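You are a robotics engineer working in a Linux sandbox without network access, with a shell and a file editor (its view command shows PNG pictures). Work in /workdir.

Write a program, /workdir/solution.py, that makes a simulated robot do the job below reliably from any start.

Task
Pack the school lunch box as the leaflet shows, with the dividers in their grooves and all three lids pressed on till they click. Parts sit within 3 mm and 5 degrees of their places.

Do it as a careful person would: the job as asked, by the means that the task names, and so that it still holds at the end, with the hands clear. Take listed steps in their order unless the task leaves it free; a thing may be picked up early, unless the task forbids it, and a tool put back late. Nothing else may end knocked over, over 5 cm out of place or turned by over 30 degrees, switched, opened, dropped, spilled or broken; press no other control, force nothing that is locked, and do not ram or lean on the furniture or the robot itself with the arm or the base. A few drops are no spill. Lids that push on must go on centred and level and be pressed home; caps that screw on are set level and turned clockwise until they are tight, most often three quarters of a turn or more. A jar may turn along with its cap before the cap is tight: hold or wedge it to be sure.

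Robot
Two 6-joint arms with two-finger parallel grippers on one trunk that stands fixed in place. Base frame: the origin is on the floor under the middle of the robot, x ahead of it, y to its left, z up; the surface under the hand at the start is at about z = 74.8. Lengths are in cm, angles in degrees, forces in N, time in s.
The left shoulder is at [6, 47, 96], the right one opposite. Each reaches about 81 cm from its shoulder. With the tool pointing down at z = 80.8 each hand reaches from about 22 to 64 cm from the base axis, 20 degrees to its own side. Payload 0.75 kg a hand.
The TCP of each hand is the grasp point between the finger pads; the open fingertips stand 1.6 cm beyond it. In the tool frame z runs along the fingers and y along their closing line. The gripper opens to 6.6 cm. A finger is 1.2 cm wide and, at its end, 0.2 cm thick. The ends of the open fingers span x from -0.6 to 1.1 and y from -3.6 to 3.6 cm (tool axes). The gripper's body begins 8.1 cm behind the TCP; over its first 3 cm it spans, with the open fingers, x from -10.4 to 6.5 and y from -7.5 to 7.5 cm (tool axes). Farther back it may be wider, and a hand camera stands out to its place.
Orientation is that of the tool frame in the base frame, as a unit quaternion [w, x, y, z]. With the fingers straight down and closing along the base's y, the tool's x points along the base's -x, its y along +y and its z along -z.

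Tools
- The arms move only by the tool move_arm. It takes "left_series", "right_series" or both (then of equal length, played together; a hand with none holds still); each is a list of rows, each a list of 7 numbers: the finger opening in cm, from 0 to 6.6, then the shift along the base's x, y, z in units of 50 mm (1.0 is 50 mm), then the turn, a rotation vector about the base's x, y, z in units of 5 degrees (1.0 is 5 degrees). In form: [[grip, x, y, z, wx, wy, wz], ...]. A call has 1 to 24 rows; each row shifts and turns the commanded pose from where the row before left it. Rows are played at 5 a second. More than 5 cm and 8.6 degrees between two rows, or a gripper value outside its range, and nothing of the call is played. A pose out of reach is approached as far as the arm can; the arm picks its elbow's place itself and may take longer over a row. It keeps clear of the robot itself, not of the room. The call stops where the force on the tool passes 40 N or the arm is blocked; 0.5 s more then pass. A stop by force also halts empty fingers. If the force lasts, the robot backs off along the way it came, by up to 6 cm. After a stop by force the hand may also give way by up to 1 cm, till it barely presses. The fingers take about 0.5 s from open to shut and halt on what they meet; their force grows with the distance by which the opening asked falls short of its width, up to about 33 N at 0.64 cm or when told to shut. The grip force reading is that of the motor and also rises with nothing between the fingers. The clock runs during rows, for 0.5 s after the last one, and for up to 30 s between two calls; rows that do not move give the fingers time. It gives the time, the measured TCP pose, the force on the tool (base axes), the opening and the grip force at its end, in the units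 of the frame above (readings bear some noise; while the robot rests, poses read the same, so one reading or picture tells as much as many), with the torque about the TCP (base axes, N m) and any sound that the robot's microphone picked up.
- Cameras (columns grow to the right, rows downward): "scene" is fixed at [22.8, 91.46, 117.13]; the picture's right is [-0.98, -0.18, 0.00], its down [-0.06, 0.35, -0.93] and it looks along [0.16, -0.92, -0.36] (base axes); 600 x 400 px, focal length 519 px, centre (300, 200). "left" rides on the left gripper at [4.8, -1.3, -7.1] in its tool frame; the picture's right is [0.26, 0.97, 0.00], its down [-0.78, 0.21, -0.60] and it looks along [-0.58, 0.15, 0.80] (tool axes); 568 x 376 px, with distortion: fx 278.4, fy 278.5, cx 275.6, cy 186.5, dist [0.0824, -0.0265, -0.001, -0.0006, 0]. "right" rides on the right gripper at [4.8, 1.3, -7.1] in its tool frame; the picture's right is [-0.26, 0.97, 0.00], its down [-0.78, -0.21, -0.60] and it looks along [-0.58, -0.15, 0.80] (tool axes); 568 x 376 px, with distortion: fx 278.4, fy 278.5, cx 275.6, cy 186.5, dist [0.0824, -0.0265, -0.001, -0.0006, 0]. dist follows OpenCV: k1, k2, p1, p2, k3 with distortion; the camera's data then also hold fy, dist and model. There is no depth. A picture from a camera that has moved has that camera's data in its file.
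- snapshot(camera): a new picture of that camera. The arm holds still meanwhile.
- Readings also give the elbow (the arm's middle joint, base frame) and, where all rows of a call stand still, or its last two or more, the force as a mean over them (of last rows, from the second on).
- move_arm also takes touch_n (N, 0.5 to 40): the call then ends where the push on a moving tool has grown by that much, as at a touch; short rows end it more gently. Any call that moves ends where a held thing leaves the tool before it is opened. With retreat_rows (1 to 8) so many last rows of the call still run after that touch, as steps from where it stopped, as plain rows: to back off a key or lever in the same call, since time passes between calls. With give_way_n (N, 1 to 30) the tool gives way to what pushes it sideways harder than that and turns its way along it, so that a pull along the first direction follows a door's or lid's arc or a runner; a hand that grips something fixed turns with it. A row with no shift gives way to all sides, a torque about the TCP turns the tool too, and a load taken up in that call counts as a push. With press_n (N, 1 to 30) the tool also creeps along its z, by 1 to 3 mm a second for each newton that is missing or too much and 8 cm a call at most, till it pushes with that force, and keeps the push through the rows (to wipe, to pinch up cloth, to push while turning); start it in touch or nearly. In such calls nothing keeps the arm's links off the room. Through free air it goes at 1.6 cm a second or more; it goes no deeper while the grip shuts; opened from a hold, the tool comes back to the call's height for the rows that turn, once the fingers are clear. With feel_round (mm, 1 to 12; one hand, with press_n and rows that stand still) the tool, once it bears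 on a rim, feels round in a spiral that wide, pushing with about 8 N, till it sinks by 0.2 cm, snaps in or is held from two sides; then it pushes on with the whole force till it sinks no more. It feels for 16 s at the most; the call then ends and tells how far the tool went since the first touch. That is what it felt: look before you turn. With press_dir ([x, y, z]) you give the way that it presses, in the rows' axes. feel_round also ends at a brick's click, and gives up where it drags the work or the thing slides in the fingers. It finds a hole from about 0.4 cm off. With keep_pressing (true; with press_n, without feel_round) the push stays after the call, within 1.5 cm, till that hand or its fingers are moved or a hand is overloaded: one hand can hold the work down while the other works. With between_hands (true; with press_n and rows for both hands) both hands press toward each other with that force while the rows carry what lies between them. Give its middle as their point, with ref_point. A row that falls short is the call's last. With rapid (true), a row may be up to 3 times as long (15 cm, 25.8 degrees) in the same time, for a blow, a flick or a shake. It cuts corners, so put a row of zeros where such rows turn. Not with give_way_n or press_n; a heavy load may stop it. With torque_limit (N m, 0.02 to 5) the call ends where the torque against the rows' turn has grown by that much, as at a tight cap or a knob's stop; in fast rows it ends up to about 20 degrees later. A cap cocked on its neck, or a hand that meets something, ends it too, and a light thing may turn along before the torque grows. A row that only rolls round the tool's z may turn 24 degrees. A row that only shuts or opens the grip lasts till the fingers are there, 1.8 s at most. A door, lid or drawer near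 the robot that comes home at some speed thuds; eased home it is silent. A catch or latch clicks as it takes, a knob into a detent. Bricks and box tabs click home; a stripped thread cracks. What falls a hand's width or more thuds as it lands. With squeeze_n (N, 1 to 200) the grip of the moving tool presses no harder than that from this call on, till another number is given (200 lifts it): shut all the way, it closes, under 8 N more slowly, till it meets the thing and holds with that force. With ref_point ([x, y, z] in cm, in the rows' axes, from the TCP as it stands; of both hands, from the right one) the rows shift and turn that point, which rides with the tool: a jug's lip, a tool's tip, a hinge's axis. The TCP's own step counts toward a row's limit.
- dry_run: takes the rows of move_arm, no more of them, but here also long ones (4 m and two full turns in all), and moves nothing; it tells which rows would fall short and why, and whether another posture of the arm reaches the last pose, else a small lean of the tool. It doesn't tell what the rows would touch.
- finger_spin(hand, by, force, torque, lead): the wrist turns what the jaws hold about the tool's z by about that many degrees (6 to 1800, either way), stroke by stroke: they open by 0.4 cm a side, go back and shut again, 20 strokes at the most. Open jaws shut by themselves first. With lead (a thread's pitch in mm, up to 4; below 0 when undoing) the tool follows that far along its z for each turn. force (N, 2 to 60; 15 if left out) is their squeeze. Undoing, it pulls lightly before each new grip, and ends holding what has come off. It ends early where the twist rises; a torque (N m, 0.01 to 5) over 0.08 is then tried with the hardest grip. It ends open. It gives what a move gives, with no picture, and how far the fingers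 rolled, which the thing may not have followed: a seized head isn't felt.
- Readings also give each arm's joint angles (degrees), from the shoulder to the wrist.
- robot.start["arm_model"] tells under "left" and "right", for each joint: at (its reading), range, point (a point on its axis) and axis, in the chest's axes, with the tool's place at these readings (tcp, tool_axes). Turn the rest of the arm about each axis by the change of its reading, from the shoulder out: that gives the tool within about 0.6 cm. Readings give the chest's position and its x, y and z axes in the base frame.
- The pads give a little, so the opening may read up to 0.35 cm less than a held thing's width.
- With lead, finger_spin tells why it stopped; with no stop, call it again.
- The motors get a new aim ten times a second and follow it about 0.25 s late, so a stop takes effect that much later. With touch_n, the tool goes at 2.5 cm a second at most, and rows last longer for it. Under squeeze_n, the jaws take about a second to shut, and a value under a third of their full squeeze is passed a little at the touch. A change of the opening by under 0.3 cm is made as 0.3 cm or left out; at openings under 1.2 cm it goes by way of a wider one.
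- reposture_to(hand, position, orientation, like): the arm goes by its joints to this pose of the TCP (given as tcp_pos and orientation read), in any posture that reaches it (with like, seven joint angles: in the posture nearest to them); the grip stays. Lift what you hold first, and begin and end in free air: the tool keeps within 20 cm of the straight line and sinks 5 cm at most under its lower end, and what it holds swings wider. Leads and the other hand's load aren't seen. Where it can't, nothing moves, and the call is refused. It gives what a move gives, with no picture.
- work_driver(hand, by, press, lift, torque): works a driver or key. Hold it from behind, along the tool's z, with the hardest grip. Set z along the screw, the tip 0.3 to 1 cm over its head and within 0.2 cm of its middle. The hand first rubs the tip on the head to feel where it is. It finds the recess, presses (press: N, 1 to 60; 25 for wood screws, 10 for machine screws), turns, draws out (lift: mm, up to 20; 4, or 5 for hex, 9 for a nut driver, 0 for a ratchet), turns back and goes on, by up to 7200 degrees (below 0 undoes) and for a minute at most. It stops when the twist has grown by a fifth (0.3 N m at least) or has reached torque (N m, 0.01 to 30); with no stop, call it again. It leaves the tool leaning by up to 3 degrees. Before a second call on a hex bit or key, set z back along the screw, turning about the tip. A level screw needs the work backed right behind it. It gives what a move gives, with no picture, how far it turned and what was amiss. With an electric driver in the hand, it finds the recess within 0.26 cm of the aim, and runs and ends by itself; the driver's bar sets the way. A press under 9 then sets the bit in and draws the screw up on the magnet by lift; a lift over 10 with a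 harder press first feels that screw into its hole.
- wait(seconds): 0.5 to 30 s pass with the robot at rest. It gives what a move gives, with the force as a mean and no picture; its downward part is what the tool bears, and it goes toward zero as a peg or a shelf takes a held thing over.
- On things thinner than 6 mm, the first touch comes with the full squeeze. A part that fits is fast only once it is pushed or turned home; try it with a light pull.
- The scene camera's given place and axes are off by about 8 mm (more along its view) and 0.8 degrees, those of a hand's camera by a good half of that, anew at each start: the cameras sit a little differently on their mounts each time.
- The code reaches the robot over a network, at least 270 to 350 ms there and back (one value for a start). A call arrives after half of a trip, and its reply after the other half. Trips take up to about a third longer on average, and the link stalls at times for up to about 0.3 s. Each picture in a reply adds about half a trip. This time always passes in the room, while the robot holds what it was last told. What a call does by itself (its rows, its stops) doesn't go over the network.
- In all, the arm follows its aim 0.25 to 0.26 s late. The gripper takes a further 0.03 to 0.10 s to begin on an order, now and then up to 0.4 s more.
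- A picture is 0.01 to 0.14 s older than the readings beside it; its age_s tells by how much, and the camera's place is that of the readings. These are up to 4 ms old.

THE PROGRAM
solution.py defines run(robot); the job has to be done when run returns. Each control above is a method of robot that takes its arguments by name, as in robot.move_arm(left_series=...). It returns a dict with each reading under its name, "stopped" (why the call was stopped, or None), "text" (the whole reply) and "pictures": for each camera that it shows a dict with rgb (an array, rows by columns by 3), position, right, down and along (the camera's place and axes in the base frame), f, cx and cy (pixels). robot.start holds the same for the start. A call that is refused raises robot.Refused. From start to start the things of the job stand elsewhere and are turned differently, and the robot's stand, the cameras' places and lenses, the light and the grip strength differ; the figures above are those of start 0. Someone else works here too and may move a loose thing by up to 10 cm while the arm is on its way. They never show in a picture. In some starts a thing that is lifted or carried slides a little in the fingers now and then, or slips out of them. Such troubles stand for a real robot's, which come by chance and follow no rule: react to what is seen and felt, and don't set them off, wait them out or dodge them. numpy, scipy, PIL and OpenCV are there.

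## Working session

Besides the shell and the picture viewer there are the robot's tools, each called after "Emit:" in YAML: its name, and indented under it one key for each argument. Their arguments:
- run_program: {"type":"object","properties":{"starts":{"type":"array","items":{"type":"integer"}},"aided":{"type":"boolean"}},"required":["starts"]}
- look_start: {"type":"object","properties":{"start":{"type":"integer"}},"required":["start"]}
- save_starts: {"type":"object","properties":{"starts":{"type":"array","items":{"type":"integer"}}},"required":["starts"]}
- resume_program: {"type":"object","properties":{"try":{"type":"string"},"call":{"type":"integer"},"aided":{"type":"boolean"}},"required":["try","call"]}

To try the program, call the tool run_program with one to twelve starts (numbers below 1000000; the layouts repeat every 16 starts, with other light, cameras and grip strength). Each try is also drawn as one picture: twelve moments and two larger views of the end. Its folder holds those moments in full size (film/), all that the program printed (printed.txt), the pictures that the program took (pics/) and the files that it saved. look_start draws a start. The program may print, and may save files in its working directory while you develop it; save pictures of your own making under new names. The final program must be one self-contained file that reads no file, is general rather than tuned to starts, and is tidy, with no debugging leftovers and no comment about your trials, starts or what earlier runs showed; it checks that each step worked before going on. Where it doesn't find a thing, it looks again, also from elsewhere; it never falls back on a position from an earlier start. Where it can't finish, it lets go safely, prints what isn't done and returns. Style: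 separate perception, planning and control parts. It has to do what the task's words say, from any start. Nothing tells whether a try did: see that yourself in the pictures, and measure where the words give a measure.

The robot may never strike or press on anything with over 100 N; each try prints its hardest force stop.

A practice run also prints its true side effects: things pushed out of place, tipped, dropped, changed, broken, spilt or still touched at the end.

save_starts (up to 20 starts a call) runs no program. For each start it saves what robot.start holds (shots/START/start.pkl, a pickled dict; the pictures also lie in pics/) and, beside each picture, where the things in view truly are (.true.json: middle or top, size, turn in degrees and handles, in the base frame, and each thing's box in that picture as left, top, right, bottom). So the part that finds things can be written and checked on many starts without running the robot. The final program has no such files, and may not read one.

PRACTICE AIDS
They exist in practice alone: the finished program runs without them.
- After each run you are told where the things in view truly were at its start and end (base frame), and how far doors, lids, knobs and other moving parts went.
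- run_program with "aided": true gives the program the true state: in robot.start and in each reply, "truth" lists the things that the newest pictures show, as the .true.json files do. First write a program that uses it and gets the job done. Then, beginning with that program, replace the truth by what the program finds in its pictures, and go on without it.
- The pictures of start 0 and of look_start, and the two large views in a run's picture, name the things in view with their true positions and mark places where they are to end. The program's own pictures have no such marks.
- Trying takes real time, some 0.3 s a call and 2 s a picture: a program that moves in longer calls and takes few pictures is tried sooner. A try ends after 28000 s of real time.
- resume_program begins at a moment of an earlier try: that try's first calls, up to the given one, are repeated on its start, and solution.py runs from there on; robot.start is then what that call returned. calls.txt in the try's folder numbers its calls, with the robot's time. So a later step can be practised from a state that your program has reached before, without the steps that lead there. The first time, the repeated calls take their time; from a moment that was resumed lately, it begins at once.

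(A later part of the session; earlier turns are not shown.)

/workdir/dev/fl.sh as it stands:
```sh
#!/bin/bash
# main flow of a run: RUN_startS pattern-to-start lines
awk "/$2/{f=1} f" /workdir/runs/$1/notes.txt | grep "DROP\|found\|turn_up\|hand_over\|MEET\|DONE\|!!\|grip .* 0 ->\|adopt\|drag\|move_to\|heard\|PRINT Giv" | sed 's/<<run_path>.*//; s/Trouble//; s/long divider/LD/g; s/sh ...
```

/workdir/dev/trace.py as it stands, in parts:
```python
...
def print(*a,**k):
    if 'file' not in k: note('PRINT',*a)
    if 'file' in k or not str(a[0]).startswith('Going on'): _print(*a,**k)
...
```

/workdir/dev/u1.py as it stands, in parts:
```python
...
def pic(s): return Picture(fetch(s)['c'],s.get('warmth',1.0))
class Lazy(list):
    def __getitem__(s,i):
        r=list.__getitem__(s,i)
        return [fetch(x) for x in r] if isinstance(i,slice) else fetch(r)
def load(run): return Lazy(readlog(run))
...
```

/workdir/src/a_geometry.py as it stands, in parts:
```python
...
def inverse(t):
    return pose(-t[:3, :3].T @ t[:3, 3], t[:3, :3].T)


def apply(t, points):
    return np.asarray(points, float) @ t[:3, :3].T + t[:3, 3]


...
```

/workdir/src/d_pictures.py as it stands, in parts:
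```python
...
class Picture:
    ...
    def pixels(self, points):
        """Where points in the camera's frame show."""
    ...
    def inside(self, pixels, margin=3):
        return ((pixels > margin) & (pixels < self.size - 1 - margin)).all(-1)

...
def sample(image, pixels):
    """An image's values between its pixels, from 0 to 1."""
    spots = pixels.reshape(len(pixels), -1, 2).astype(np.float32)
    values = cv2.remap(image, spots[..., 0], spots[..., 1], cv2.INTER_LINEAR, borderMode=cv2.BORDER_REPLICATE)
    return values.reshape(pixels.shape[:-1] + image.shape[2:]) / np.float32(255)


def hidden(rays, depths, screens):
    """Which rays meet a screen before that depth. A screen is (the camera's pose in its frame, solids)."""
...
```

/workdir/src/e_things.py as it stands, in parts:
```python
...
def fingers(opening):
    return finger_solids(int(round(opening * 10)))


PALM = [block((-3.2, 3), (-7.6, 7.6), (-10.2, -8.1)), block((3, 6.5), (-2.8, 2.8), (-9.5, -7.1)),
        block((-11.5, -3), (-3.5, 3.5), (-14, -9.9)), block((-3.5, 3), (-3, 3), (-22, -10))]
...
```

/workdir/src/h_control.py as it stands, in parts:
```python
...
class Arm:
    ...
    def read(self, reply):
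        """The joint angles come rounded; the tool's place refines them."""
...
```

Emit:
run_program:
  starts: [145,147,150,152,154,156]
  aided: true

```text
start 145: the program ran to its end; ended at 1324 s after 449 calls; force stops 0; side effects: lunch long1 is still touched; picture: runs/024_start145/film.png
truly, at the start (base frame, cm): teal lunch box middle [46.2, 13.8, 77.1], turned -90.0 degrees; long divider middle [34.7, 48.8, 78.0], turned 0.0 degrees; short divider middle [34.4, 34.6, 78.0], turned 0.0 degrees; long divider middle [39.0, 48.8, 78.0], turned 0.0 degrees; short divider middle [38.7, 34.6, 78.0], turned 0.0 degrees; freezer block middle [56.5, -10.6, 76.8], turned 0.0 degrees; sandwich quarter middle [31.6, -3.4, 77.4], turned -43.0 degrees; sandwich quarter middle [30.5, -31.3, 77.1], turned 174.0 degrees; purple snack pot middle [48.0, -6.6, 78.5], turned -90.0 degrees; yellow snack pot middle [48.0, -16.4, 78.5], turned -90.0 degrees; satsuma middle [40.6, -12.1, 78.0], turned -90.0 degrees; chocolate muffin middle [32.3, -16.7, 78.3], turned -159.0 degrees; purple pot lid middle [56.6, -26.2, 76.6], turned -90.0 degrees; yellow pot lid middle [48.1, -26.2, 76.6], turned -90.0 degrees; lunch box lid middle [51.4, 43.8, 78.5], turned -90.0 degrees; grey snack board middle [45.2, -16.4, 75.4], turned -90.0 degrees
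truly, at the end (base frame, cm): teal lunch box middle [36.9, 16.9, 77.1], turned -90.0 degrees; long divider middle [36.2, 48.1, 77.1], turned 0.0 degrees; short divider middle [34.4, 34.6, 78.0], turned 0.0 degrees; long divider middle [50.5, -38.3, 97.8], turned -21.0 degrees; short divider middle [38.7, 34.6, 78.0], turned 0.0 degrees; freezer block middle [56.5, -10.6, 76.8], turned 0.0 degrees; sandwich quarter middle [31.6, -3.4, 77.4], turned -43.0 degrees; sandwich quarter middle [30.5, -31.3, 77.1], turned 174.0 degrees; purple snack pot middle [48.0, -6.6, 78.5], turned -90.0 degrees; yellow snack pot middle [48.0, -16.4, 78.5], turned -90.0 degrees; satsuma middle [40.6, -12.1, 78.0], turned -90.0 degrees; chocolate muffin middle [32.3, -16.7, 78.3], turned -159.0 degrees; purple pot lid middle [56.6, -26.2, 76.6], turned -90.0 degrees; yellow pot lid middle [48.1, -26.2, 76.6], turned -90.0 degrees; lunch box lid middle [51.4, 43.8, 78.5], turned -90.0 degrees; white draining board middle [46.2, 43.8, 76.0], turned -90.0 degrees
Giving up: the long divider can't be put in its place.
While standing back, the long divider can't be brought to its place.
While standing back, the right arm was stopped (it fell short).
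Not done: long divider, long divider, short divider, short divider, freezer block, sandwich, sandwich, purple pot, yellow pot, purple pot lid, yellow pot lid, muffin, satsuma, box lid.

start 147: the program ran to its end; ended at 1065 s after 441 calls; force stops 0; side effects: none; picture: runs/024_start147/film.png
truly, at the start (base frame, cm): teal lunch box middle [46.2, 3.8, 77.1], turned -90.0 degrees; long divider middle [34.1, 39.1, 78.0], turned -2.0 degrees; short divider middle [33.5, 24.9, 78.0], turned -2.0 degrees; long divider middle [38.4, 39.0, 78.0], turned -2.0 degrees; short divider middle [37.8, 24.8, 78.0], turned -2.0 degrees; freezer block middle [57.5, -20.4, 76.8], turned 0.0 degrees; sandwich quarter middle [35.2, -15.7, 77.4], turned -90.0 degrees; sandwich quarter middle [31.4, -41.3, 76.9], turned -99.0 degrees; purple snack pot middle [31.1, 2.3, 77.3], turned -95.0 degrees; yellow snack pot middle [49.0, -26.2, 78.5], turned -90.0 degrees; satsuma middle [41.6, -21.9, 78.0], turned -90.0 degrees; chocolate muffin middle [33.5, -23.6, 78.3], turned -140.0 degrees; purple pot lid middle [57.5, -36.0, 76.6], turned -90.0 degrees; yellow pot lid middle [49.0, -36.0, 76.6], turned -90.0 degrees; lunch box lid middle [50.7, 33.7, 78.5], turned -92.0 degrees; white draining board middle [45.5, 33.8, 76.0], turned -92.0 degrees
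truly, at the end (base frame, cm): teal lunch box middle [37.2, 2.1, 77.1], turned -91.0 degrees; long divider middle [37.1, -1.7, 77.2], turned -91.0 degrees; short divider middle [37.3, 9.2, 77.2], turned -1.0 degrees; long divider middle [37.3, 5.9, 77.2], turned 89.0 degrees; short divider middle [37.1, -5.0, 77.2], turned -1.0 degrees; freezer block middle [57.5, -20.4, 76.8], turned 0.0 degrees; sandwich quarter middle [35.2, -15.7, 77.4], turned -90.0 degrees; sandwich quarter middle [31.4, -41.3, 76.9], turned -99.0 degrees; purple snack pot middle [48.5, -16.8, 78.5], turned -125.0 degrees; yellow snack pot middle [49.0, -26.2, 78.5], turned -90.0 degrees; satsuma middle [41.6, -21.9, 78.0], turned -90.0 degrees; chocolate muffin middle [33.5, -23.6, 78.3], turned -140.0 degrees; purple pot lid middle [57.5, -36.0, 76.6], turned -90.0 degrees; yellow pot lid middle [49.0, -36.0, 76.6], turned -90.0 degrees; lunch box lid middle [55.4, 33.6, 78.5], turned -92.0 degrees; white draining board middle [45.4, 33.8, 76.0], turned -91.0 degrees
Giving up: enough.
Not done: freezer block, sandwich, sandwich, purple pot, yellow pot, purple pot lid, yellow pot lid, muffin, satsuma, box lid.

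start 150: the program ran to its end; ended at 1216 s after 479 calls; force stops 3, the hardest at 40 N; side effects: none; picture: runs/024_start150/film.png
truly, at the start (base frame, cm): teal lunch box middle [46.2, 3.8, 77.1], turned -90.0 degrees; long divider middle [33.8, 41.2, 78.0], turned 3.0 degrees; short divider middle [34.2, 27.0, 78.0], turned 3.0 degrees; long divider middle [38.1, 41.4, 78.0], turned 3.0 degrees; short divider middle [38.5, 27.2, 78.0], turned 3.0 degrees; freezer block middle [57.5, -20.4, 76.8], turned 0.0 degrees; sandwich quarter middle [33.4, -12.9, 77.4], turned 52.0 degrees; sandwich quarter middle [32.7, -39.5, 77.4], turned 34.0 degrees; purple snack pot middle [49.0, -16.4, 78.5], turned -90.0 degrees; yellow snack pot middle [49.0, -26.2, 78.5], turned -90.0 degrees; satsuma middle [33.7, -23.9, 78.0], turned -122.0 degrees; chocolate muffin middle [41.6, -30.5, 78.3], turned -90.0 degrees; purple pot lid middle [57.5, -36.0, 76.6], turned -90.0 degrees; yellow pot lid middle [49.0, -36.0, 76.6], turned -90.0 degrees; lunch box lid middle [50.8, 37.0, 78.5], turned -87.0 degrees; grey snack board middle [46.2, -26.2, 75.4], turned -90.0 degrees
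truly, at the end (base frame, cm): teal lunch box middle [37.2, 0.8, 77.1], turned -89.0 degrees; long divider middle [37.3, -3.0, 77.2], turned -89.0 degrees; short divider middle [37.1, 7.9, 77.2], turned -179.0 degrees; long divider middle [37.2, 4.6, 77.2], turned 91.0 degrees; short divider middle [37.3, -6.3, 77.2], turned 1.0 degrees; freezer block middle [57.5, -20.4, 76.8], turned 0.0 degrees; sandwich quarter middle [40.5, -16.8, 77.4], turned 180.0 degrees; sandwich quarter middle [32.7, -39.5, 77.4], turned 34.0 degrees; purple snack pot middle [49.0, -16.4, 78.5], turned -90.0 degrees; yellow snack pot middle [49.0, -26.2, 78.5], turned -90.0 degrees; satsuma middle [38.9, -24.3, 78.0], turned -121.0 degrees; chocolate muffin middle [41.6, -30.5, 78.3], turned -90.0 degrees; purple pot lid middle [57.5, -36.0, 76.6], turned -90.0 degrees; yellow pot lid middle [49.0, -36.0, 76.6], turned -90.0 degrees; lunch box lid middle [54.2, 37.1, 78.5], turned -86.0 degrees; white draining board middle [46.6, 36.7, 76.0], turned -86.0 degrees
Giving up: enough.
Not done: freezer block, sandwich, sandwich, purple pot, yellow pot, purple pot lid, yellow pot lid, muffin, satsuma, box lid.

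start 152: the program ran to its end; ended at 956 s after 389 calls; force stops 0; side effects: none; picture: runs/024_start152/film.png
truly, at the start (base frame, cm): teal lunch box middle [46.2, 3.8, 77.1], turned -90.0 degrees; long divider middle [34.7, 38.8, 78.0], turned 0.0 degrees; short divider middle [34.4, 24.6, 78.0], turned 0.0 degrees; long divider middle [39.0, 38.8, 78.0], turned 0.0 degrees; short divider middle [38.7, 24.6, 78.0], turned 0.0 degrees; freezer block middle [57.5, -20.4, 76.8], turned 0.0 degrees; sandwich quarter middle [35.2, -15.7, 77.4], turned -90.0 degrees; sandwich quarter middle [30.2, -40.2, 77.0], turned 4.0 degrees; purple snack pot middle [30.4, -1.8, 77.3], turned 75.0 degrees; yellow snack pot middle [49.0, -26.2, 78.5], turned -90.0 degrees; satsuma middle [41.6, -21.9, 78.0], turned -90.0 degrees; chocolate muffin middle [41.6, -30.5, 78.3], turned -90.0 degrees; purple pot lid middle [57.5, -36.0, 76.6], turned -90.0 degrees; yellow pot lid middle [32.5, -25.0, 76.6], turned 17.0 degrees; lunch box lid middle [51.4, 33.8, 78.5], turned -90.0 degrees; grey snack board middle [46.2, -26.2, 75.4], turned -90.0 degrees
truly, at the end (base frame, cm): teal lunch box middle [36.8, 2.1, 77.1], turned -89.0 degrees; long divider middle [36.8, -1.2, 77.2], turned 91.0 degrees; short divider middle [36.7, 9.1, 77.2], turned -179.0 degrees; long divider middle [36.7, 5.9, 77.2], turned 91.0 degrees; short divider middle [36.9, -5.0, 77.2], turned -179.0 degrees; freezer block middle [57.5, -20.4, 76.8], turned 0.0 degrees; sandwich quarter middle [35.2, -15.7, 77.4], turned -90.0 degrees; sandwich quarter middle [30.2, -40.2, 77.0], turned 4.0 degrees; purple snack pot middle [48.5, -15.9, 78.5], turned 44.0 degrees;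 yellow snack pot middle [49.0, -26.2, 78.5], turned -90.0 degrees; satsuma middle [41.6, -21.9, 78.0], turned -90.0 degrees; chocolate muffin middle [41.6, -30.5, 78.3], turned -90.0 degrees; purple pot lid middle [57.5, -36.0, 76.6], turned -90.0 degrees; yellow pot lid middle [32.5, -25.0, 76.6], turned 17.0 degrees; lunch box lid middle [53.8, 34.0, 78.5], turned -90.0 degrees; white draining board middle [46.3, 33.8, 76.0], turned -90.0 degrees
Giving up: enough.
Not done: freezer block, sandwich, sandwich, purple pot, yellow pot, purple pot lid, yellow pot lid, muffin, satsuma, box lid.

start 154: the program ran to its end; ended at 1568 s after 543 calls; force stops 0; side effects: none; picture: runs/024_start154/film.png
truly, at the start (base frame, cm): teal lunch box middle [51.2, -6.2, 77.1], turned -90.0 degrees; long divider middle [39.7, 28.8, 78.0], turned 0.0 degrees; short divider middle [39.4, 14.6, 78.0], turned 0.0 degrees; long divider middle [44.0, 28.8, 78.0], turned 0.0 degrees; short divider middle [43.7, 14.6, 78.0], turned 0.0 degrees; freezer block middle [62.5, -30.4, 76.8], turned 0.0 degrees; sandwich quarter middle [37.8, -17.0, 76.2], turned -172.0 degrees; sandwich quarter middle [37.4, -51.1, 77.0], turned 90.0 degrees; purple snack pot middle [38.0, -25.0, 78.5], turned 78.0 degrees; yellow snack pot middle [54.0, -36.2, 78.5], turned -90.0 degrees; satsuma middle [46.6, -31.9, 78.0], turned -90.0 degrees; chocolate muffin middle [46.6, -40.5, 78.3], turned -90.0 degrees; purple pot lid middle [38.2, -35.6, 76.6], turned 169.0 degrees; yellow pot lid middle [54.0, -46.0, 76.6], turned -90.0 degrees; lunch box lid middle [56.4, 23.8, 78.5], turned -90.0 degrees; white draining board middle [51.2, 23.8, 76.0], turned -90.0 degrees
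truly, at the end (base frame, cm): teal lunch box middle [42.5, -2.7, 77.1], turned -92.0 degrees; long divider middle [42.7, 1.1, 77.2], turned 88.0 degrees; short divider middle [43.2, 4.9, 80.2], turned 179.0 degrees; long divider middle [42.5, -6.5, 77.2], turned -92.0 degrees; short divider middle [43.7, 14.6, 78.0], turned 0.0 degrees; freezer block middle [62.5, -30.4, 76.8], turned 0.0 degrees; sandwich quarter middle [52.8, -27.4, 77.4], turned 44.0 degrees; sandwich quarter middle [37.4, -51.1, 77.0], turned 90.0 degrees; purple snack pot middle [38.0, -25.0, 78.5], turned 78.0 degrees; yellow snack pot middle [54.0, -36.2, 78.5], turned -90.0 degrees; satsuma middle [46.6, -31.9, 78.0], turned -90.0 degrees; chocolate muffin middle [46.6, -40.5, 78.3], turned -90.0 degrees; purple pot lid middle [38.2, -35.6, 76.6], turned 169.0 degrees; yellow pot lid middle [54.0, -46.0, 76.6], turned -90.0 degrees; lunch box lid middle [58.6, 24.0, 78.5], turned -90.0 degrees; grey snack board middle [51.2, -36.2, 75.4], turned -90.0 degrees
Giving up: the short divider isn't to be seen.
Not done: short divider, short divider, freezer block, sandwich, sandwich, purple pot, yellow pot, purple pot lid, yellow pot lid, muffin, satsuma, box lid.

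start 156: the program ran to its end; ended at 885 s after 336 calls; force stops 0; side effects: lunch short1 is still touched; picture: runs/024_start156/film.png
truly, at the start (base frame, cm): teal lunch box middle [56.2, 8.8, 77.1], turned -90.0 degrees; long divider middle [44.7, 43.8, 78.0], turned 0.0 degrees; short divider middle [44.4, 29.6, 78.0], turned 0.0 degrees; long divider middle [49.0, 43.8, 78.0], turned 0.0 degrees; short divider middle [48.7, 29.6, 78.0], turned 0.0 degrees; freezer block middle [67.5, -15.4, 76.8], turned 0.0 degrees; sandwich quarter middle [43.1, -1.9, 76.2], turned -20.0 degrees; purple snack pot middle [59.0, -11.4, 78.5], turned -90.0 degrees; yellow snack pot middle [59.0, -21.2, 78.5], turned -90.0 degrees; satsuma middle [51.6, -16.9, 78.0], turned -90.0 degrees; chocolate muffin middle [42.9, -21.3, 78.3], turned 106.0 degrees; purple pot lid middle [67.5, -31.0, 76.6], turned -90.0 degrees; yellow pot lid middle [59.0, -31.0, 76.6], turned -90.0 degrees; lunch box lid middle [61.4, 38.8, 78.5], turned -90.0 degrees; white draining board middle [56.2, 38.8, 76.0], turned -90.0 degrees
truly, at the end (base frame, cm): teal lunch box middle [47.2, 12.5, 77.1], turned -90.0 degrees; long divider middle [47.2, 8.7, 77.2], turned -90.0 degrees; short divider middle [47.2, 29.5, 76.9], turned 0.0 degrees; long divider middle [47.2, 16.4, 77.2], turned 90.0 degrees; short divider middle [41.5, -23.7, 99.3], turned -129.0 degrees; freezer block middle [67.5, -15.4, 76.8], turned 0.0 degrees; sandwich quarter middle [46.3, -12.2, 77.4], turned -136.0 degrees; sandwich quarter middle [43.7, -36.3, 77.1], turned 61.0 degrees; purple snack pot middle [59.0, -11.4, 78.5], turned -90.0 degrees; yellow snack pot middle [59.0,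 -21.2, 78.5], turned -90.0 degrees; satsuma middle [51.6, -16.9, 78.0], turned -90.0 degrees; chocolate muffin middle [42.9, -21.3, 78.3], turned 106.0 degrees; purple pot lid middle [67.5, -31.0, 76.6], turned -90.0 degrees; yellow pot lid middle [59.0, -31.0, 76.6], turned -90.0 degrees; lunch box lid middle [61.6, 38.8, 78.5], turned -90.0 degrees; grey snack board middle [56.2, -21.2, 75.4], turned -90.0 degrees
Giving up: the short divider can't be put in its place.
While standing back, the short divider can't be brought to its place.
Not done: short divider, short divider, freezer block, sandwich, sandwich, purple pot, yellow pot, purple pot lid, yellow pot lid, muffin, satsuma, box lid.
```

```bash
cd /workdir; for s in 145 156; do echo "=== $s"; dev/fl.sh 024_start$s DROP 400 140 | grep -v adopt | awk '{k=substr($0,11); if (c[k]++<2) print}' | head -38; done; echo === 154;  dev/fl.sh 024_start154 DROP 400 140 | grep -v adopt | tail -22;  echo === 152;  dev/fl.sh 024_start152 DROP 400 140 | head -22
```

```text
=== 145
  46   212 DROP LD 0.46
  52   236 found 31 [('LD', 3, '[-0.15  0.   -0.26]', 2, 90)]
  57   254    grip left 0 -> 0.18 32.9
  58   257 DROP LD -0.68
  77   348 found 50 [('LD', 7, '[-1.45  0.02  0.54]', 0, 56)]
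  88   381    grip left 0 -> 0.0 25.8
  89   383 !! take ("the LD isn't where it should be")
 125   563 found 81 [('LD', 0)]
 157   733 found 109 [('LD', 0)]
 189   982 found 137 [('LD', 12, '[-0.29 -0.05 -0.23]', 16, 75), ('LD', 0)]
 189   982 turn_up 
 192  1000 turn_up 
 198  1022     grip left 0 -> 0.0 3.4
 199  1024  !! take ("the LD isn't where it should be")
 199  1024 !! turn_up ("the LD isn't where it should be")
 205  1050 found 144 [('LD', 4, '[-0.28 -0.05 -0.26]', 16, 75)]
 215  1087     grip left 0 -> 0.0 4.5
 216  1089  !! take ("the LD isn't where it should be")
 216  1089 !! turn_up ("the LD isn't where it should be")
 229  1150 found 157 [('LD', 7, '[-0.29 -0.06 -0.21]', 17, 75)]
 239  1188     grip left 0 -> 0.0 0.0
 249  1234 found 167 [('LD', 6, '[-0.31 -0.06 -0.2 ]', 17, 75)]
 259  1267     grip left 0 -> 4.04 9.6
 260  1270  hand_over left P[37.25 20.85 75.06]
 269  1304      grip right 0 -> 0.18 32.9
 269  1304   MEET 0.18 [ -33.   33.   87.  -58.   79. -106.] [ 71.  31.  76. -37.  47. -31.] {'name': 'LD', 'centre': [34.2, 8.6, 91.3], 'si
 272  1316 !! slot_in ("the LD can't be brought to its place")
 272  1316 !! slot_in ("the LD can't be brought to its place")
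 272  1316 PRINT Giving up: the LD can't be put in its place.
 272  1316  !! set_down ("the LD can't be brought to its place")
 272  1316 !! put_back ("the LD can't be brought to its place")
=== 156
  62   266 DROP LD -0.67
  68   290 found 36 [('LD', 3, '[ 0.04  0.51 -1.14]', 0, 0)]
  80   329    grip left 0 -> 0.17 33.0
  97   388 DONE LD true [0.  3.9 2.4] foot 0.4 y90 t0 est [0.   3.6  2.38] y-0.0 t0.0
 103   406    grip left 0 -> 0.17 33.0
 104   408 DROP LD 0.25
 110   433 found 58 []
 116   453    grip left 0 -> 0.17 32.8
 133   517 DONE LD true [ 0.  -3.8  2.4] foot 0.4 y-90 t0 est [ 0.   -3.6   2.38] y180.0 t0.0
 138   532    grip left 0 -> 0.17 32.8
 139   534 DROP SD 0.64
 172   722 found 101 [('SD', 0)]
 178   758 found 107 [('SD', 3, '[-0.16  0.07  0.07]', 21, 59)]
 186   781    grip left 0 -> 0.17 33.1
 187   784 DROP SD -0.48
 193   809 found 113 [('SD', 3, '[-0.29  0.01  0.05]', 0, 90)]
 193   809 turn_up 
 202   838     grip left 0 -> 4.06 9.6
 203   841  hand_over left P[47.68 19.88 75.12]
 211   870      grip right 0 -> 0.17 33.1
 211   870   MEET 0.17 [-36.  42.  69. -55.  64.  38.] [  41.   32.   78.   41.   48. -147.] {'name': 'SD', 'centre': [44.0, -1.1, 91.3], 's
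 214   880 !! slot_in ("the SD can't be brought to its place")
 214   880 !! slot_in ("the SD can't be brought to its place")
 214   880 PRINT Giving up: the SD can't be put in its place.
 214   880  !! set_down ("the SD can't be brought to its place")
 214   880 !! put_back ("the SD can't be brought to its place")
=== 154
  82   320 DROP LD 0.7
  88   343 found 40 []
  94   362    grip left 0 -> 0.2 22.9
 111   423 DONE LD true [-0.07  3.9   2.4 ] foot 0.4 y89 t0 est [0.   3.6  2.38] y-0.0 t0.0
 111   423 turn_up 
 111   423  move_to box lid P[59.05 24.46 75.93] <left c4.4 at[-0.16  0.  ] y0 l30 t180,180>
 120   446      grip left 0 -> 1.57 22.8
 130   473 turn_up 
 138   499     grip left 0 -> 4.03 10.9
 139   502  hand_over left P[42.2  -5.37 75.16]
 149   537      grip right 0 -> 0.22 23.3
 149   537   MEET 0.22 [-53.  36.  74.   7.  26.  82.] [ 29.  29.  86.  50.  71. -28.] {'name': 'LD', 'centre': [41.0, -9.5, 90.8], 'size': 
 168   603 DONE LD true [-0.03 -3.9   2.4 ] foot 0.4 y-91 t0 est [ 0.   -3.6   2.38] y180.0 t0.0
 175   623    grip left 0 -> 0.2 23.1
 176   625 DROP SD 0.4
 183   652 found 79 [('SD', 3, '[ 0.23  0.15 -1.15]', 0, 0)]
 190   674    grip left 0 -> 0.2 22.8
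 243   942 found 123 [('SD', 0)]
 273  1121 found 151 [('SD', 0)]
 304  1380 found 179 [('SD', 0)]
 334  1559 found 207 [('SD', 0)]
 334  1559 PRINT Giving up: the SD isn't to be seen.
=== 152
  66   284 DROP LD 0.41
  73   314 found 39 [('LD', 4, '[ 0.1   0.06 -0.11]', 22, 68)]
  75   321    #39 adopt LD m1.06 [38.82 38.79 76.  ] y-90 t0 [38.9, 38.8, 78.0]
  78   329    grip left 0 -> 0.18 32.9
  79   332 DROP LD -0.6
  85   354 found 45 [('LD', 3, '[ 0.09 -0.18 -1.12]', 0, 0)]
  87   361    #45 adopt LD m0.99 [38.6  40.57 76.  ] y-89 t0 [38.6, 40.7, 79.2]
  92   373    grip left 0 -> 0.18 33.0
 111   441 DONE LD true [0.07 3.8  2.4 ] foot 0.4 y91 t0 est [-0.    3.6   2.38] y0.0 t0.0
 111   441 turn_up 
 118   468     grip left 0 -> 4.0 9.5
 119   470  hand_over left P[36.8  -1.42 75.11]
 130   508      grip right 0 -> 0.2 33.2
 130   508   MEET 0.2 [-66.  30.  90.  70.  32.  -1.] [ 30.  32.  81.  49.  83. -39.] {'name': 'LD', 'centre': [37.6, -8.5, 92.0], 'size': [
 151   580 DONE LD true [-0.06 -3.3   2.4 ] foot 0.4 y91 t180 est [ 0.   -3.6   2.38] y-180.0 t0.0
 160   602    grip left 0 -> 0.18 33.1
 161   605 DROP SD 0.34
 167   628 found 84 [('SD', 3, '[ 0.37  0.04 -1.14]', 0, 0)]
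 176   654    grip left 0 -> 0.18 33.1
 197   734 DONE SD true [0.02 7.   2.4 ] foot 0.4 y-179 t0 est [0.   7.13 2.38] y90.0 t0.0
 204   753    grip left 0 -> 0.18 32.9
 205   756 DROP SD -0.18
```

```bash
cd /workdir; echo === 150; grep -n -B7 -A2 "REPLY.*stop" runs/024_start150/notes.txt | cut -c1-220 | head -44
```

```text
=== 150
76- 147   541 DONE long divider true [-0.03  3.9   2.4 ] foot 0.4 y91 t0 est [0.   3.6  2.38] y-0.0 t0.0
77- 147   541 turn_up <<run_path>.Step object at 0x7f8b3a7e5a90>
78- 147   541  take long divider <left c9.1 at[-1.1  0. ] y0 l-20 t180,180> 2.0
79- 150   555 turn_up <<run_path>.Step object at 0x7f8b3a7e5a90>
80- 150   555  take long divider <left c11.3 at[-1.93  0.  ] y0 l15 t0,0> 2.0
81- 155   573 turn_up <<run_path>.Step object at 0x7f8b3a7e5a90>
82- 155   573  take long divider <left c11.0 at[-6.37  0.  ] y0 l5 t0,0> 2.0
83: 162   595   REPLY stopped in row 6 (left hand): the force on the tool passed its limit at 40 N (the readings are from after the stop); the commanded pose is now the measured one
84- 162   595     go left err [ 0.49 -0.34  1.31] [-0.3, -2.1, 5.0]
85- 162   595  !! take Trouble('the left arm was stopped (stopped in row 6 (left hand): the force on the tool passed its limit at 40 N (the readings are from after the stop); the commanded pose is now the measured one)')
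--
92- 167   610     go left err [-0.1   0.07  0.33] [-3.6, 2.1, -2.4]
93- 167   610 turn_up <<run_path>.Step object at 0x7f8b3a7e5a90>
94- 167   610  take long divider <left c11.8 at[-1.  0.] y0 l-25 t180,180> 2.0
95- 172   629 turn_up <<run_path>.Step object at 0x7f8b3a7e5a90>
96- 172   629  take long divider <left c13.5 at[-5.7  0. ] y0 l-25 t180,180> 2.0
97- 176   642 turn_up <<run_path>.Step object at 0x7f8b3a7e5a90>
98- 176   642  take long divider <left c13.8 at[-1.93  0.  ] y0 l15 t0,0> 2.0
99: 184   668   REPLY stopped in row 6 (left hand): the force on the tool passed its limit at 40 N (the readings are from after the stop); the commanded pose is now the measured one
100- 184   668     go left err [ 0.18 -0.11  0.84] [-0.7, -1.1, 3.6]
101- 184   668  !! take Trouble('the left arm was stopped (stopped in row 6 (left hand): the force on the tool passed its limit at 40 N (the readings are from after the stop); the commanded pose is now the measured one)'
102- 184   668 !! turn_up Trouble('the left arm was stopped (stopped in row 6 (left hand): the force on the tool passed its limit at 40 N (the readings are from after the stop); the commanded pose is now the measured one
103- 184   668 PRINT Going on after a mishap: the left arm was stopped (stopped in row 6 (left hand): the force on the tool passed its limit at 40 N (the readings are from after the stop); the commanded pose is now the m
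104- 184   668 turn_up <<run_path>.Step object at 0x7f8b3a7e5a90>
105- 184   668  take long divider <left c13.9 at[-6.37  0.  ] y0 l5 t0,0> 2.0
106- 185   675   anchor
107: 193   692   REPLY stopped in row 6 (left hand): the force on the tool passed its limit at 40 N (the readings are from after the stop); the commanded pose is now the measured one
108- 193   692     go left err [ 0.6  -0.32  1.3 ] [-2.8, -1.5, 4.5]
109- 193   692  !! take Trouble('the left arm was stopped (stopped in row 6 (left hand): the force on the tool passed its limit at 40 N (the readings are from after the stop); the commanded pose is now the measured one)'
```

```bash
cd /workdir; grep -A12 "MEET" runs/024_start145/notes.txt | cut -c1-170 | head -14; grep -A10 "MEET" runs/024_start156/notes.txt | cut -c1-170 | head -10; awk '/^ 183 /{f=1} f' runs/024_start154/notes.txt | grep -v "  go " | cut -c1-170 | head -36
```

```text
 269  1304   MEET 0.18 [ -33.   33.   87.  -58.   79. -106.] [ 71.  31.  76. -37.  47. -31.] {'name': 'long divider', 'centre': [34.2, 8.6, 91.3], 'size': [0.8, 14.9, 4.1
 271  1310     go left err [0.31 0.05 0.09] [-1.0, 1.0, -1.7]
 272  1316 slot_in right goal[0.   3.6  0.33]
 272  1316 !! slot_in Trouble("the long divider can't be brought to its place")
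 272  1316 PRINT Going on after a mishap: the long divider can't be brought to its place.
 272  1316 slot_in right goal[0.   3.6  0.33]
 272  1316 !! slot_in Trouble("the long divider can't be brought to its place")
 272  1316 PRINT Going on after a mishap: the long divider can't be brought to its place.
 272  1316 slot_in right goal[0.   3.6  0.33]
 272  1316 !! slot_in Trouble("the long divider can't be brought to its place")
 272  1316 PRINT Going on after a mishap: the long divider can't be brought to its place.
 272  1316 slot_in right goal[0.   3.6  0.33]
 272  1316 !! slot_in Trouble("the long divider can't be brought to its place")
 211   870   MEET 0.17 [-36.  42.  69. -55.  64.  38.] [  41.   32.   78.   41.   48. -147.] {'name': 'short divider', 'centre': [44.0, -1.1, 91.3], 'size': [0.3, 6.6, 4.
 214   880 slot_in right goal[0.   7.12 0.33]
 214   880 !! slot_in Trouble("the short divider can't be brought to its place")
 214   880 PRINT Going on after a mishap: the short divider can't be brought to its place.
 214   880 slot_in right goal[0.   7.12 0.33]
 214   880 !! slot_in Trouble("the short divider can't be brought to its place")
 214   880 PRINT Going on after a mishap: the short divider can't be brought to its place.
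 214   880 slot_in right goal[0.   7.12 0.33]
 214   880 !! slot_in Trouble("the short divider can't be brought to its place")
 214   880 PRINT Going on after a mishap: the short divider can't be brought to its place.
 183   652 found 79 [('short divider', 3, '[ 0.23  0.15 -1.15]', 0, 0)]
 183   652 take short divider <left c1.8 at[0.62 0.  ] y0 l-10 t180,0> 2.0
 190   674    grip left 0 -> 0.2 22.8
 191   676    #81 l short divider True 53/54 v0.47 true [-2.69 16.46  6.4 ] foot 4.4 y1 t0 est [-2.49 16.54  5.2 ] y-87.9 t0.8
 191   676 slot_in left goal[0.   7.12 0.33]
 195   693    #82 l short divider True 52/55 v0.48 true [ 0.17  7.7  11.8 ] foot 9.1 y179 t12 est [-0.04  7.6  10.76] y89.9 t11.8
 195   693    #83 r short divider False 12/44 v0.79 
 196   697    #84 l short divider True 54/55 v0.48 true [0.17 7.7  9.1 ] foot 6.5 y178 t12 est [-0.13  7.51  8.11] y89.6 t11.7
 196   697    #85 r short divider None 8/36 v0.67 
 197   700    #86 l short divider True 54/56 v0.48 true [0.27 7.61 9.1 ] foot 6.4 y178 t12 est [0.02 7.37 8.06] y89.9 t11.8
 197   700    #87 r short divider False 9/38 v0.70 
 198   704    #88 l short divider True 55/57 v0.49 true [0.16 7.8  8.8 ] foot 6.1 y179 t11 est [-0.09  7.55  7.75] y90.0 t11.4
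 198   704    #89 r short divider None 8/39 v0.72 
 198   704    servo [ 0.06  0.09 -0.08  0.03  0.16  0.04]
 202   720    #90 l short divider True 52/52 v0.45 true [0.37 7.51 6.7 ] foot 4.6 y179 t1 est [0.17 7.53 5.64] y90.1 t0.9
 202   720    #91 r short divider False 9/38 v0.79 
 202   720    ends [ 0.44 -0.14  3.21  0.44 -0.16  3.3 ] true [0.37 7.51 6.7 ] foot 4.6 y179 t1 est [0.16 7.53 5.64] y90.1 t0.9
 203   725  LETGO short divider fall 0.00 true [0.44 7.42 6.5 ] foot 4.3 y179 t3 est [0.78 6.82 5.41] y90.1 t4.2
 209   744   #93 l short divider False 11/36 v0.69 
 211   753   #94 r short divider False 8/31 v0.65 
 211   753 PRINT Going on after a mishap: the short divider isn't where it should be.
 211   753 look_for [short divider] [43.9   4.47 75.19]
 243   942 found 123 [('short divider', 0)]
 243   942 look_for [short divider]
 272  1114    #149 r box lid None 16/28 v0.27 
 273  1121 found 151 [('short divider', 0)]
 273  1121 look_for [short divider,freezer block,sandwich,sandwich,purple pot,yellow pot]
 304  1380 found 179 [('short divider', 0)]
 304  1380 look_for [short divider]
 333  1553    #205 r box lid None 15/29 v0.28 
 334  1559 found 207 [('short divider', 0)]
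 334  1559 PRINT Giving up: the short divider isn't to be seen.
 336  1567 PRINT Not done: short divider, short divider, freezer block, sandwich, sandwich, purple pot, yellow pot, purple pot lid, yellow pot lid, muffin, satsuma, box l
 336  1567 END real 1593 cpu 380 pictures 207 MB 236
```

```bash
cd /workdir; sed -n 1,215p src/d_pictures.py | sed -n 1,135p; cat > dev/h5.py <<'EOF'
exec(open('/workdir/dev/u1.py').read())
def ratio(s,P):
    p=pic(s)
    xs=np.arange(-30,31)/10
    pts=np.array([[(x,y,0.5) for x in xs] for y in (-1.2,0,1.2)])
    a=apply(inverse(s['cam'])@P,pts); px=p.pixels(a)
    gr=[(inverse(T)@s['cam'],fingers(o)+PALM*(k!=s['side'])) for k,(T,o) in s['tools'].items()]
    ok=p.inside(px)&~hidden(a/a[...,2:],a[...,2]-.3,gr)&(a[...,2]>3)
    rows=[sample(p.rgb[...,1].astype(np.float32),px[k][None])[0] for k in range(3) if ok[k].all()]
    if not rows: return None
    r=np.mean(rows,0).astype(np.float32)
    closed=cv2.morphologyEx(r[None],cv2.MORPH_CLOSE,np.ones((1,13)))[0]
    return (r/closed)[15:-15].min()
for run in sorted(glob.glob('/workdir/runs/02[34]_*')):
    run=os.path.basename(run); L=load(run); out={}
    for i in range(len(L)):
        s=list.__getitem__(L,i)
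        for j,(n,P,k) in enumerate(s['things']):
            if n=='long divider' and k and P[2,3]<79:
                tr=min(s['truth']['long divider'],key=lambda x:np.linalg.norm(x['centre']-P[:3,3]))
                if 45<tr['tilt']<135 and np.linalg.norm(tr['centre']-P[:3,3])<1.2 and np.linalg.norm(s['cam'][:3,3]-P[:3,3])<30:
                    r=ratio(L[i],P)
                    if r is not None: out.setdefault(j,[]).append(round(float(r),2))
    print(run,out)
EOF
python3 dev/h5.py
```

```text
# =============================================================================
# Perception: fitting outlines to pictures
# =============================================================================
GLOOM = 36  # below this brightness, fading into a shadow looks like an edge


class Colour:
    """A soft test of hue, saturation and brightness: each rises, holds and falls over four values."""

    def __init__(self, hue, saturation, brightness):
        self.limits = [hue] + [tuple(limits) + (300, 301)[:4 - len(limits)] for limits in (saturation, brightness)]

    def __call__(self, hsv):
        middle = np.mean(self.limits[0])
        hue = wrap(hsv[..., 0] - middle) + middle
        hue, saturation, brightness = [np.interp(value, limits, [0, 1, 1, 0]) for value, limits
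                                       in zip((hue, hsv[..., 1], hsv[..., 2]), self.limits)]
        return np.maximum(hue, np.interp(hsv[..., 1], [0.05, 0.12], [1, 0])) * saturation * brightness


def as_bytes(shares):
    return np.round(shares * 255).astype(np.uint8)


class Picture:
    """A picture with its lens model. Its warmth is the factor by which it has too little blue."""

    def __init__(self, data, warmth=1.0):
        self.data = data
        self.rgb = np.ascontiguousarray(np.asarray(data["rgb"])[..., :3], np.uint8)
        self.gains = np.array([warmth ** -0.6, 1, warmth], np.float32)
        self.size = np.array(self.rgb.shape[1::-1])
        self.focal = np.array([data["f"], data.get("fy", data["f"])], float)
        self.centre = np.array([data["cx"], data["cy"]], float) - 0.5
        self.lens = np.array(data.get("dist", np.zeros(5)), float)
        u, _, vt = np.linalg.svd(np.stack([data["right"], data["down"], data["along"]], 1))
        self.given = pose(data["position"], u @ vt)
        smooth = self.smoothed()
        palest = smooth.min(-1)
        self.tones = as_bytes(np.sqrt(smooth / 255))
        self.glare = as_bytes(palest > max(0.93 * np.percentile(palest, 99.5), 200))
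        self.gloom = as_bytes(cv2.dilate(smooth.max(-1), np.ones((5, 5))) < GLOOM)
        self.masks = {}

    def smoothed(self):
        return cv2.GaussianBlur(self.rgb.astype(np.float32), (0, 0), 0.8)

    @functools.lru_cache(maxsize=1)
    def hsv(self):
        """The colours without the cast; what is washed out to white stays so."""
        smooth = self.smoothed()
        return cv2.cvtColor(smooth * self.gains / (1 + (self.gains - 1) * smooth / 255), cv2.COLOR_RGB2HSV)

    def pixels(self, points):
        """Where points in the camera's frame show."""
        flat = points[..., :2] / np.maximum(points[..., 2:], 0.05)
        x, y = flat[..., 0], flat[..., 1]
        k1, k2, p1, p2, _ = self.lens
        r2 = np.minimum(x * x + y * y, 2.5)
        gain = 1 + k1 * r2 + k2 * r2 * r2
        bent = np.stack([x * gain + 2 * p1 * x * y + p2 * (r2 + 2 * x * x),
                         y * gain + 2 * p2 * x * y + p1 * (r2 + 2 * y * y)], -1)
        return bent * self.focal + self.centre

    def rays(self, pixels):
        """Directions in the camera's frame, of unit depth."""
        flat = (np.asarray(pixels, float) - self.centre) / self.focal
        depth = np.ones_like(flat[..., :1])
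        for _ in range(4):
            flat = flat + (pixels - self.pixels(np.concatenate([flat, depth], -1))) / self.focal / 1.04
        return np.concatenate([flat, depth], -1)

    def inside(self, pixels, margin=3):
        return ((pixels > margin) & (pixels < self.size - 1 - margin)).all(-1)

    def mask(self, colour):
        if colour not in self.masks:
            self.masks[colour] = as_bytes(colour(self.hsv()))
        return self.masks[colour]


def sample(image, pixels):
    """An image's values between its pixels, from 0 to 1."""
    spots = pixels.reshape(len(pixels), -1, 2).astype(np.float32)
    values = cv2.remap(image, spots[..., 0], spots[..., 1], cv2.INTER_LINEAR, borderMode=cv2.BORDER_REPLICATE)
    return values.reshape(pixels.shape[:-1] + image.shape[2:]) / np.float32(255)


def hidden(rays, depths, screens):
    """Which rays meet a screen before that depth. A screen is (the camera's pose in its frame, solids)."""
    result = np.zeros(rays.shape[:-1], bool)
    for camera, solids in screens:
        directions = rays @ camera[:3, :3].T
        for solid in solids:
            result |= solid.entry(camera[:3, 3], directions) < depths
    return result


def silhouette(picture, solids, seen, spacing=4.0):
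    """Evenly spaced points on the solids' outlines, and the outlines' directions there."""
    points, tangents = [np.zeros((0, 3))], [np.zeros((0, 3))]
    for solid in solids:
        corners = apply(seen, solid.corners)
        flat = corners[:, :2] / np.maximum(corners[:, 2:], 0.5)
        order = cv2.convexHull(flat.astype(np.float32), returnPoints=False).ravel()
        a, b = order, np.roll(order, -1)
        ahead = (corners[a, 2] > 0.5) & (corners[b, 2] > 0.5)
        if not ahead.any():
            continue
        a, b = a[ahead], b[ahead]
        lengths = np.linalg.norm(flat[a] - flat[b], axis=1) * picture.focal[0]
        ends = np.cumsum(lengths)
        at = np.arange(spacing / 2, min(ends[-1], 2e4), spacing)
        edge = np.searchsorted(ends, at)
        share = 1 - (ends[edge] - at) / lengths[edge]
        a, b = a[edge], b[edge]
        share = share * corners[a, 2] / (share * corners[a, 2] + (1 - share) * corners[b, 2])
        tangents.append(solid.corners[b] - solid.corners[a])
        points.append(solid.corners[a] + share[:, None] * tangents[-1])
    return np.vstack(points), np.vstack(tangents)


def in_view(picture, points, tangents, solids, seen, screens, margin=3):
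    """Those outline points that nothing hides, with their pixels and outward normals."""
    ahead = apply(seen, points)
    pixels = picture.pixels(ahead)
    along = picture.pixels(apply(seen, points + 1e-3 * tangents)) - pixels
    normals = np.c_[along[:, 1], -along[:, 0]] / (np.linalg.norm(along, axis=1, keepdims=True) + 1e-12)
    keep = np.flatnonzero(picture.inside(pixels, margin))
    beyond = picture.rays(pixels[keep, None] + normals[keep, None] * np.array([[0.7], [3.0]]))
    keep = keep[~hidden(beyond, np.inf, [(inverse(seen), solids)]).any(1)]
    around = picture.rays(pixels[keep, None] + 4 * np.array([[1, 0], [-1, 0], [0, 1], [0, -1]]))
    keep = keep[~hidden(around, ahead[keep, 2:] - 0.15, screens).any(1)]
023_start145 {1: [0.34, 0.61, 0.72, 0.2, 0.76, 0.84, 0.38, 0.21, 0.58, 0.18, 0.38, 0.11, 0.16, 0.17, 0.26, 0.13], 2: [0.25, 0.25, 0.34, 0.58, 0.21, 0.04, 0.15, 0.18, 0.15, 0.18, 0.15, 0.12]}
023_start147 {1: [0.96, 0.94, 0.98, 0.99, 0.98, 0.98, 0.99]}
023_start150 {1: [0.99, 0.98, 0.98]}
023_start152 {1: [0.98, 0.96, 0.98, 0.98, 0.97, 0.98, 0.97, 0.98, 0.97, 0.98, 0.96, 0.97, 0.98]}
023_start154 {2: [0.21, 0.37, 0.33, 0.44, 0.53, 0.21, 0.17, 0.21, 0.19, 0.18, 0.84, 0.21, 0.16, 0.31, 0.2, 0.32, 0.18, 0.16, 0.51, 0.19, 0.37, 0.17, 0.3, 0.16, 0.23, 0.24, 0.27, 0.23, 0.25, 0.16, 0.15, 0.24, 0.19, 0.24]}
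023_start155 {2: [0.99, 0.99]}
024_start145 {1: [0.09, 0.5, 0.06, 0.16, 0.09, 0.52, 0.2, 0.73, 0.18, 0.15], 2: [0.12, 0.06, 0.16, 0.08, 0.07]}
024_start147 {1: [0.98, 0.96, 0.98, 0.91, 0.89], 2: [0.99, 0.99]}
024_start150 {1: [0.98, 0.99, 0.98, 0.92], 2: [0.26, 0.18, 0.19, 0.14, 0.12, 0.18, 0.12, 0.17, 0.14, 0.15, 0.12, 0.15, 0.13, 0.13, 0.19, 0.16, 0.14, 0.12, 0.11]}
024_start152 {1: [0.1, 0.06, 0.05, 0.04]}
024_start154 {2: [0.96, 0.99, 0.99, 0.98, 0.94, 0.97, 0.99, 0.99, 0.99]}
024_start156 {}
```

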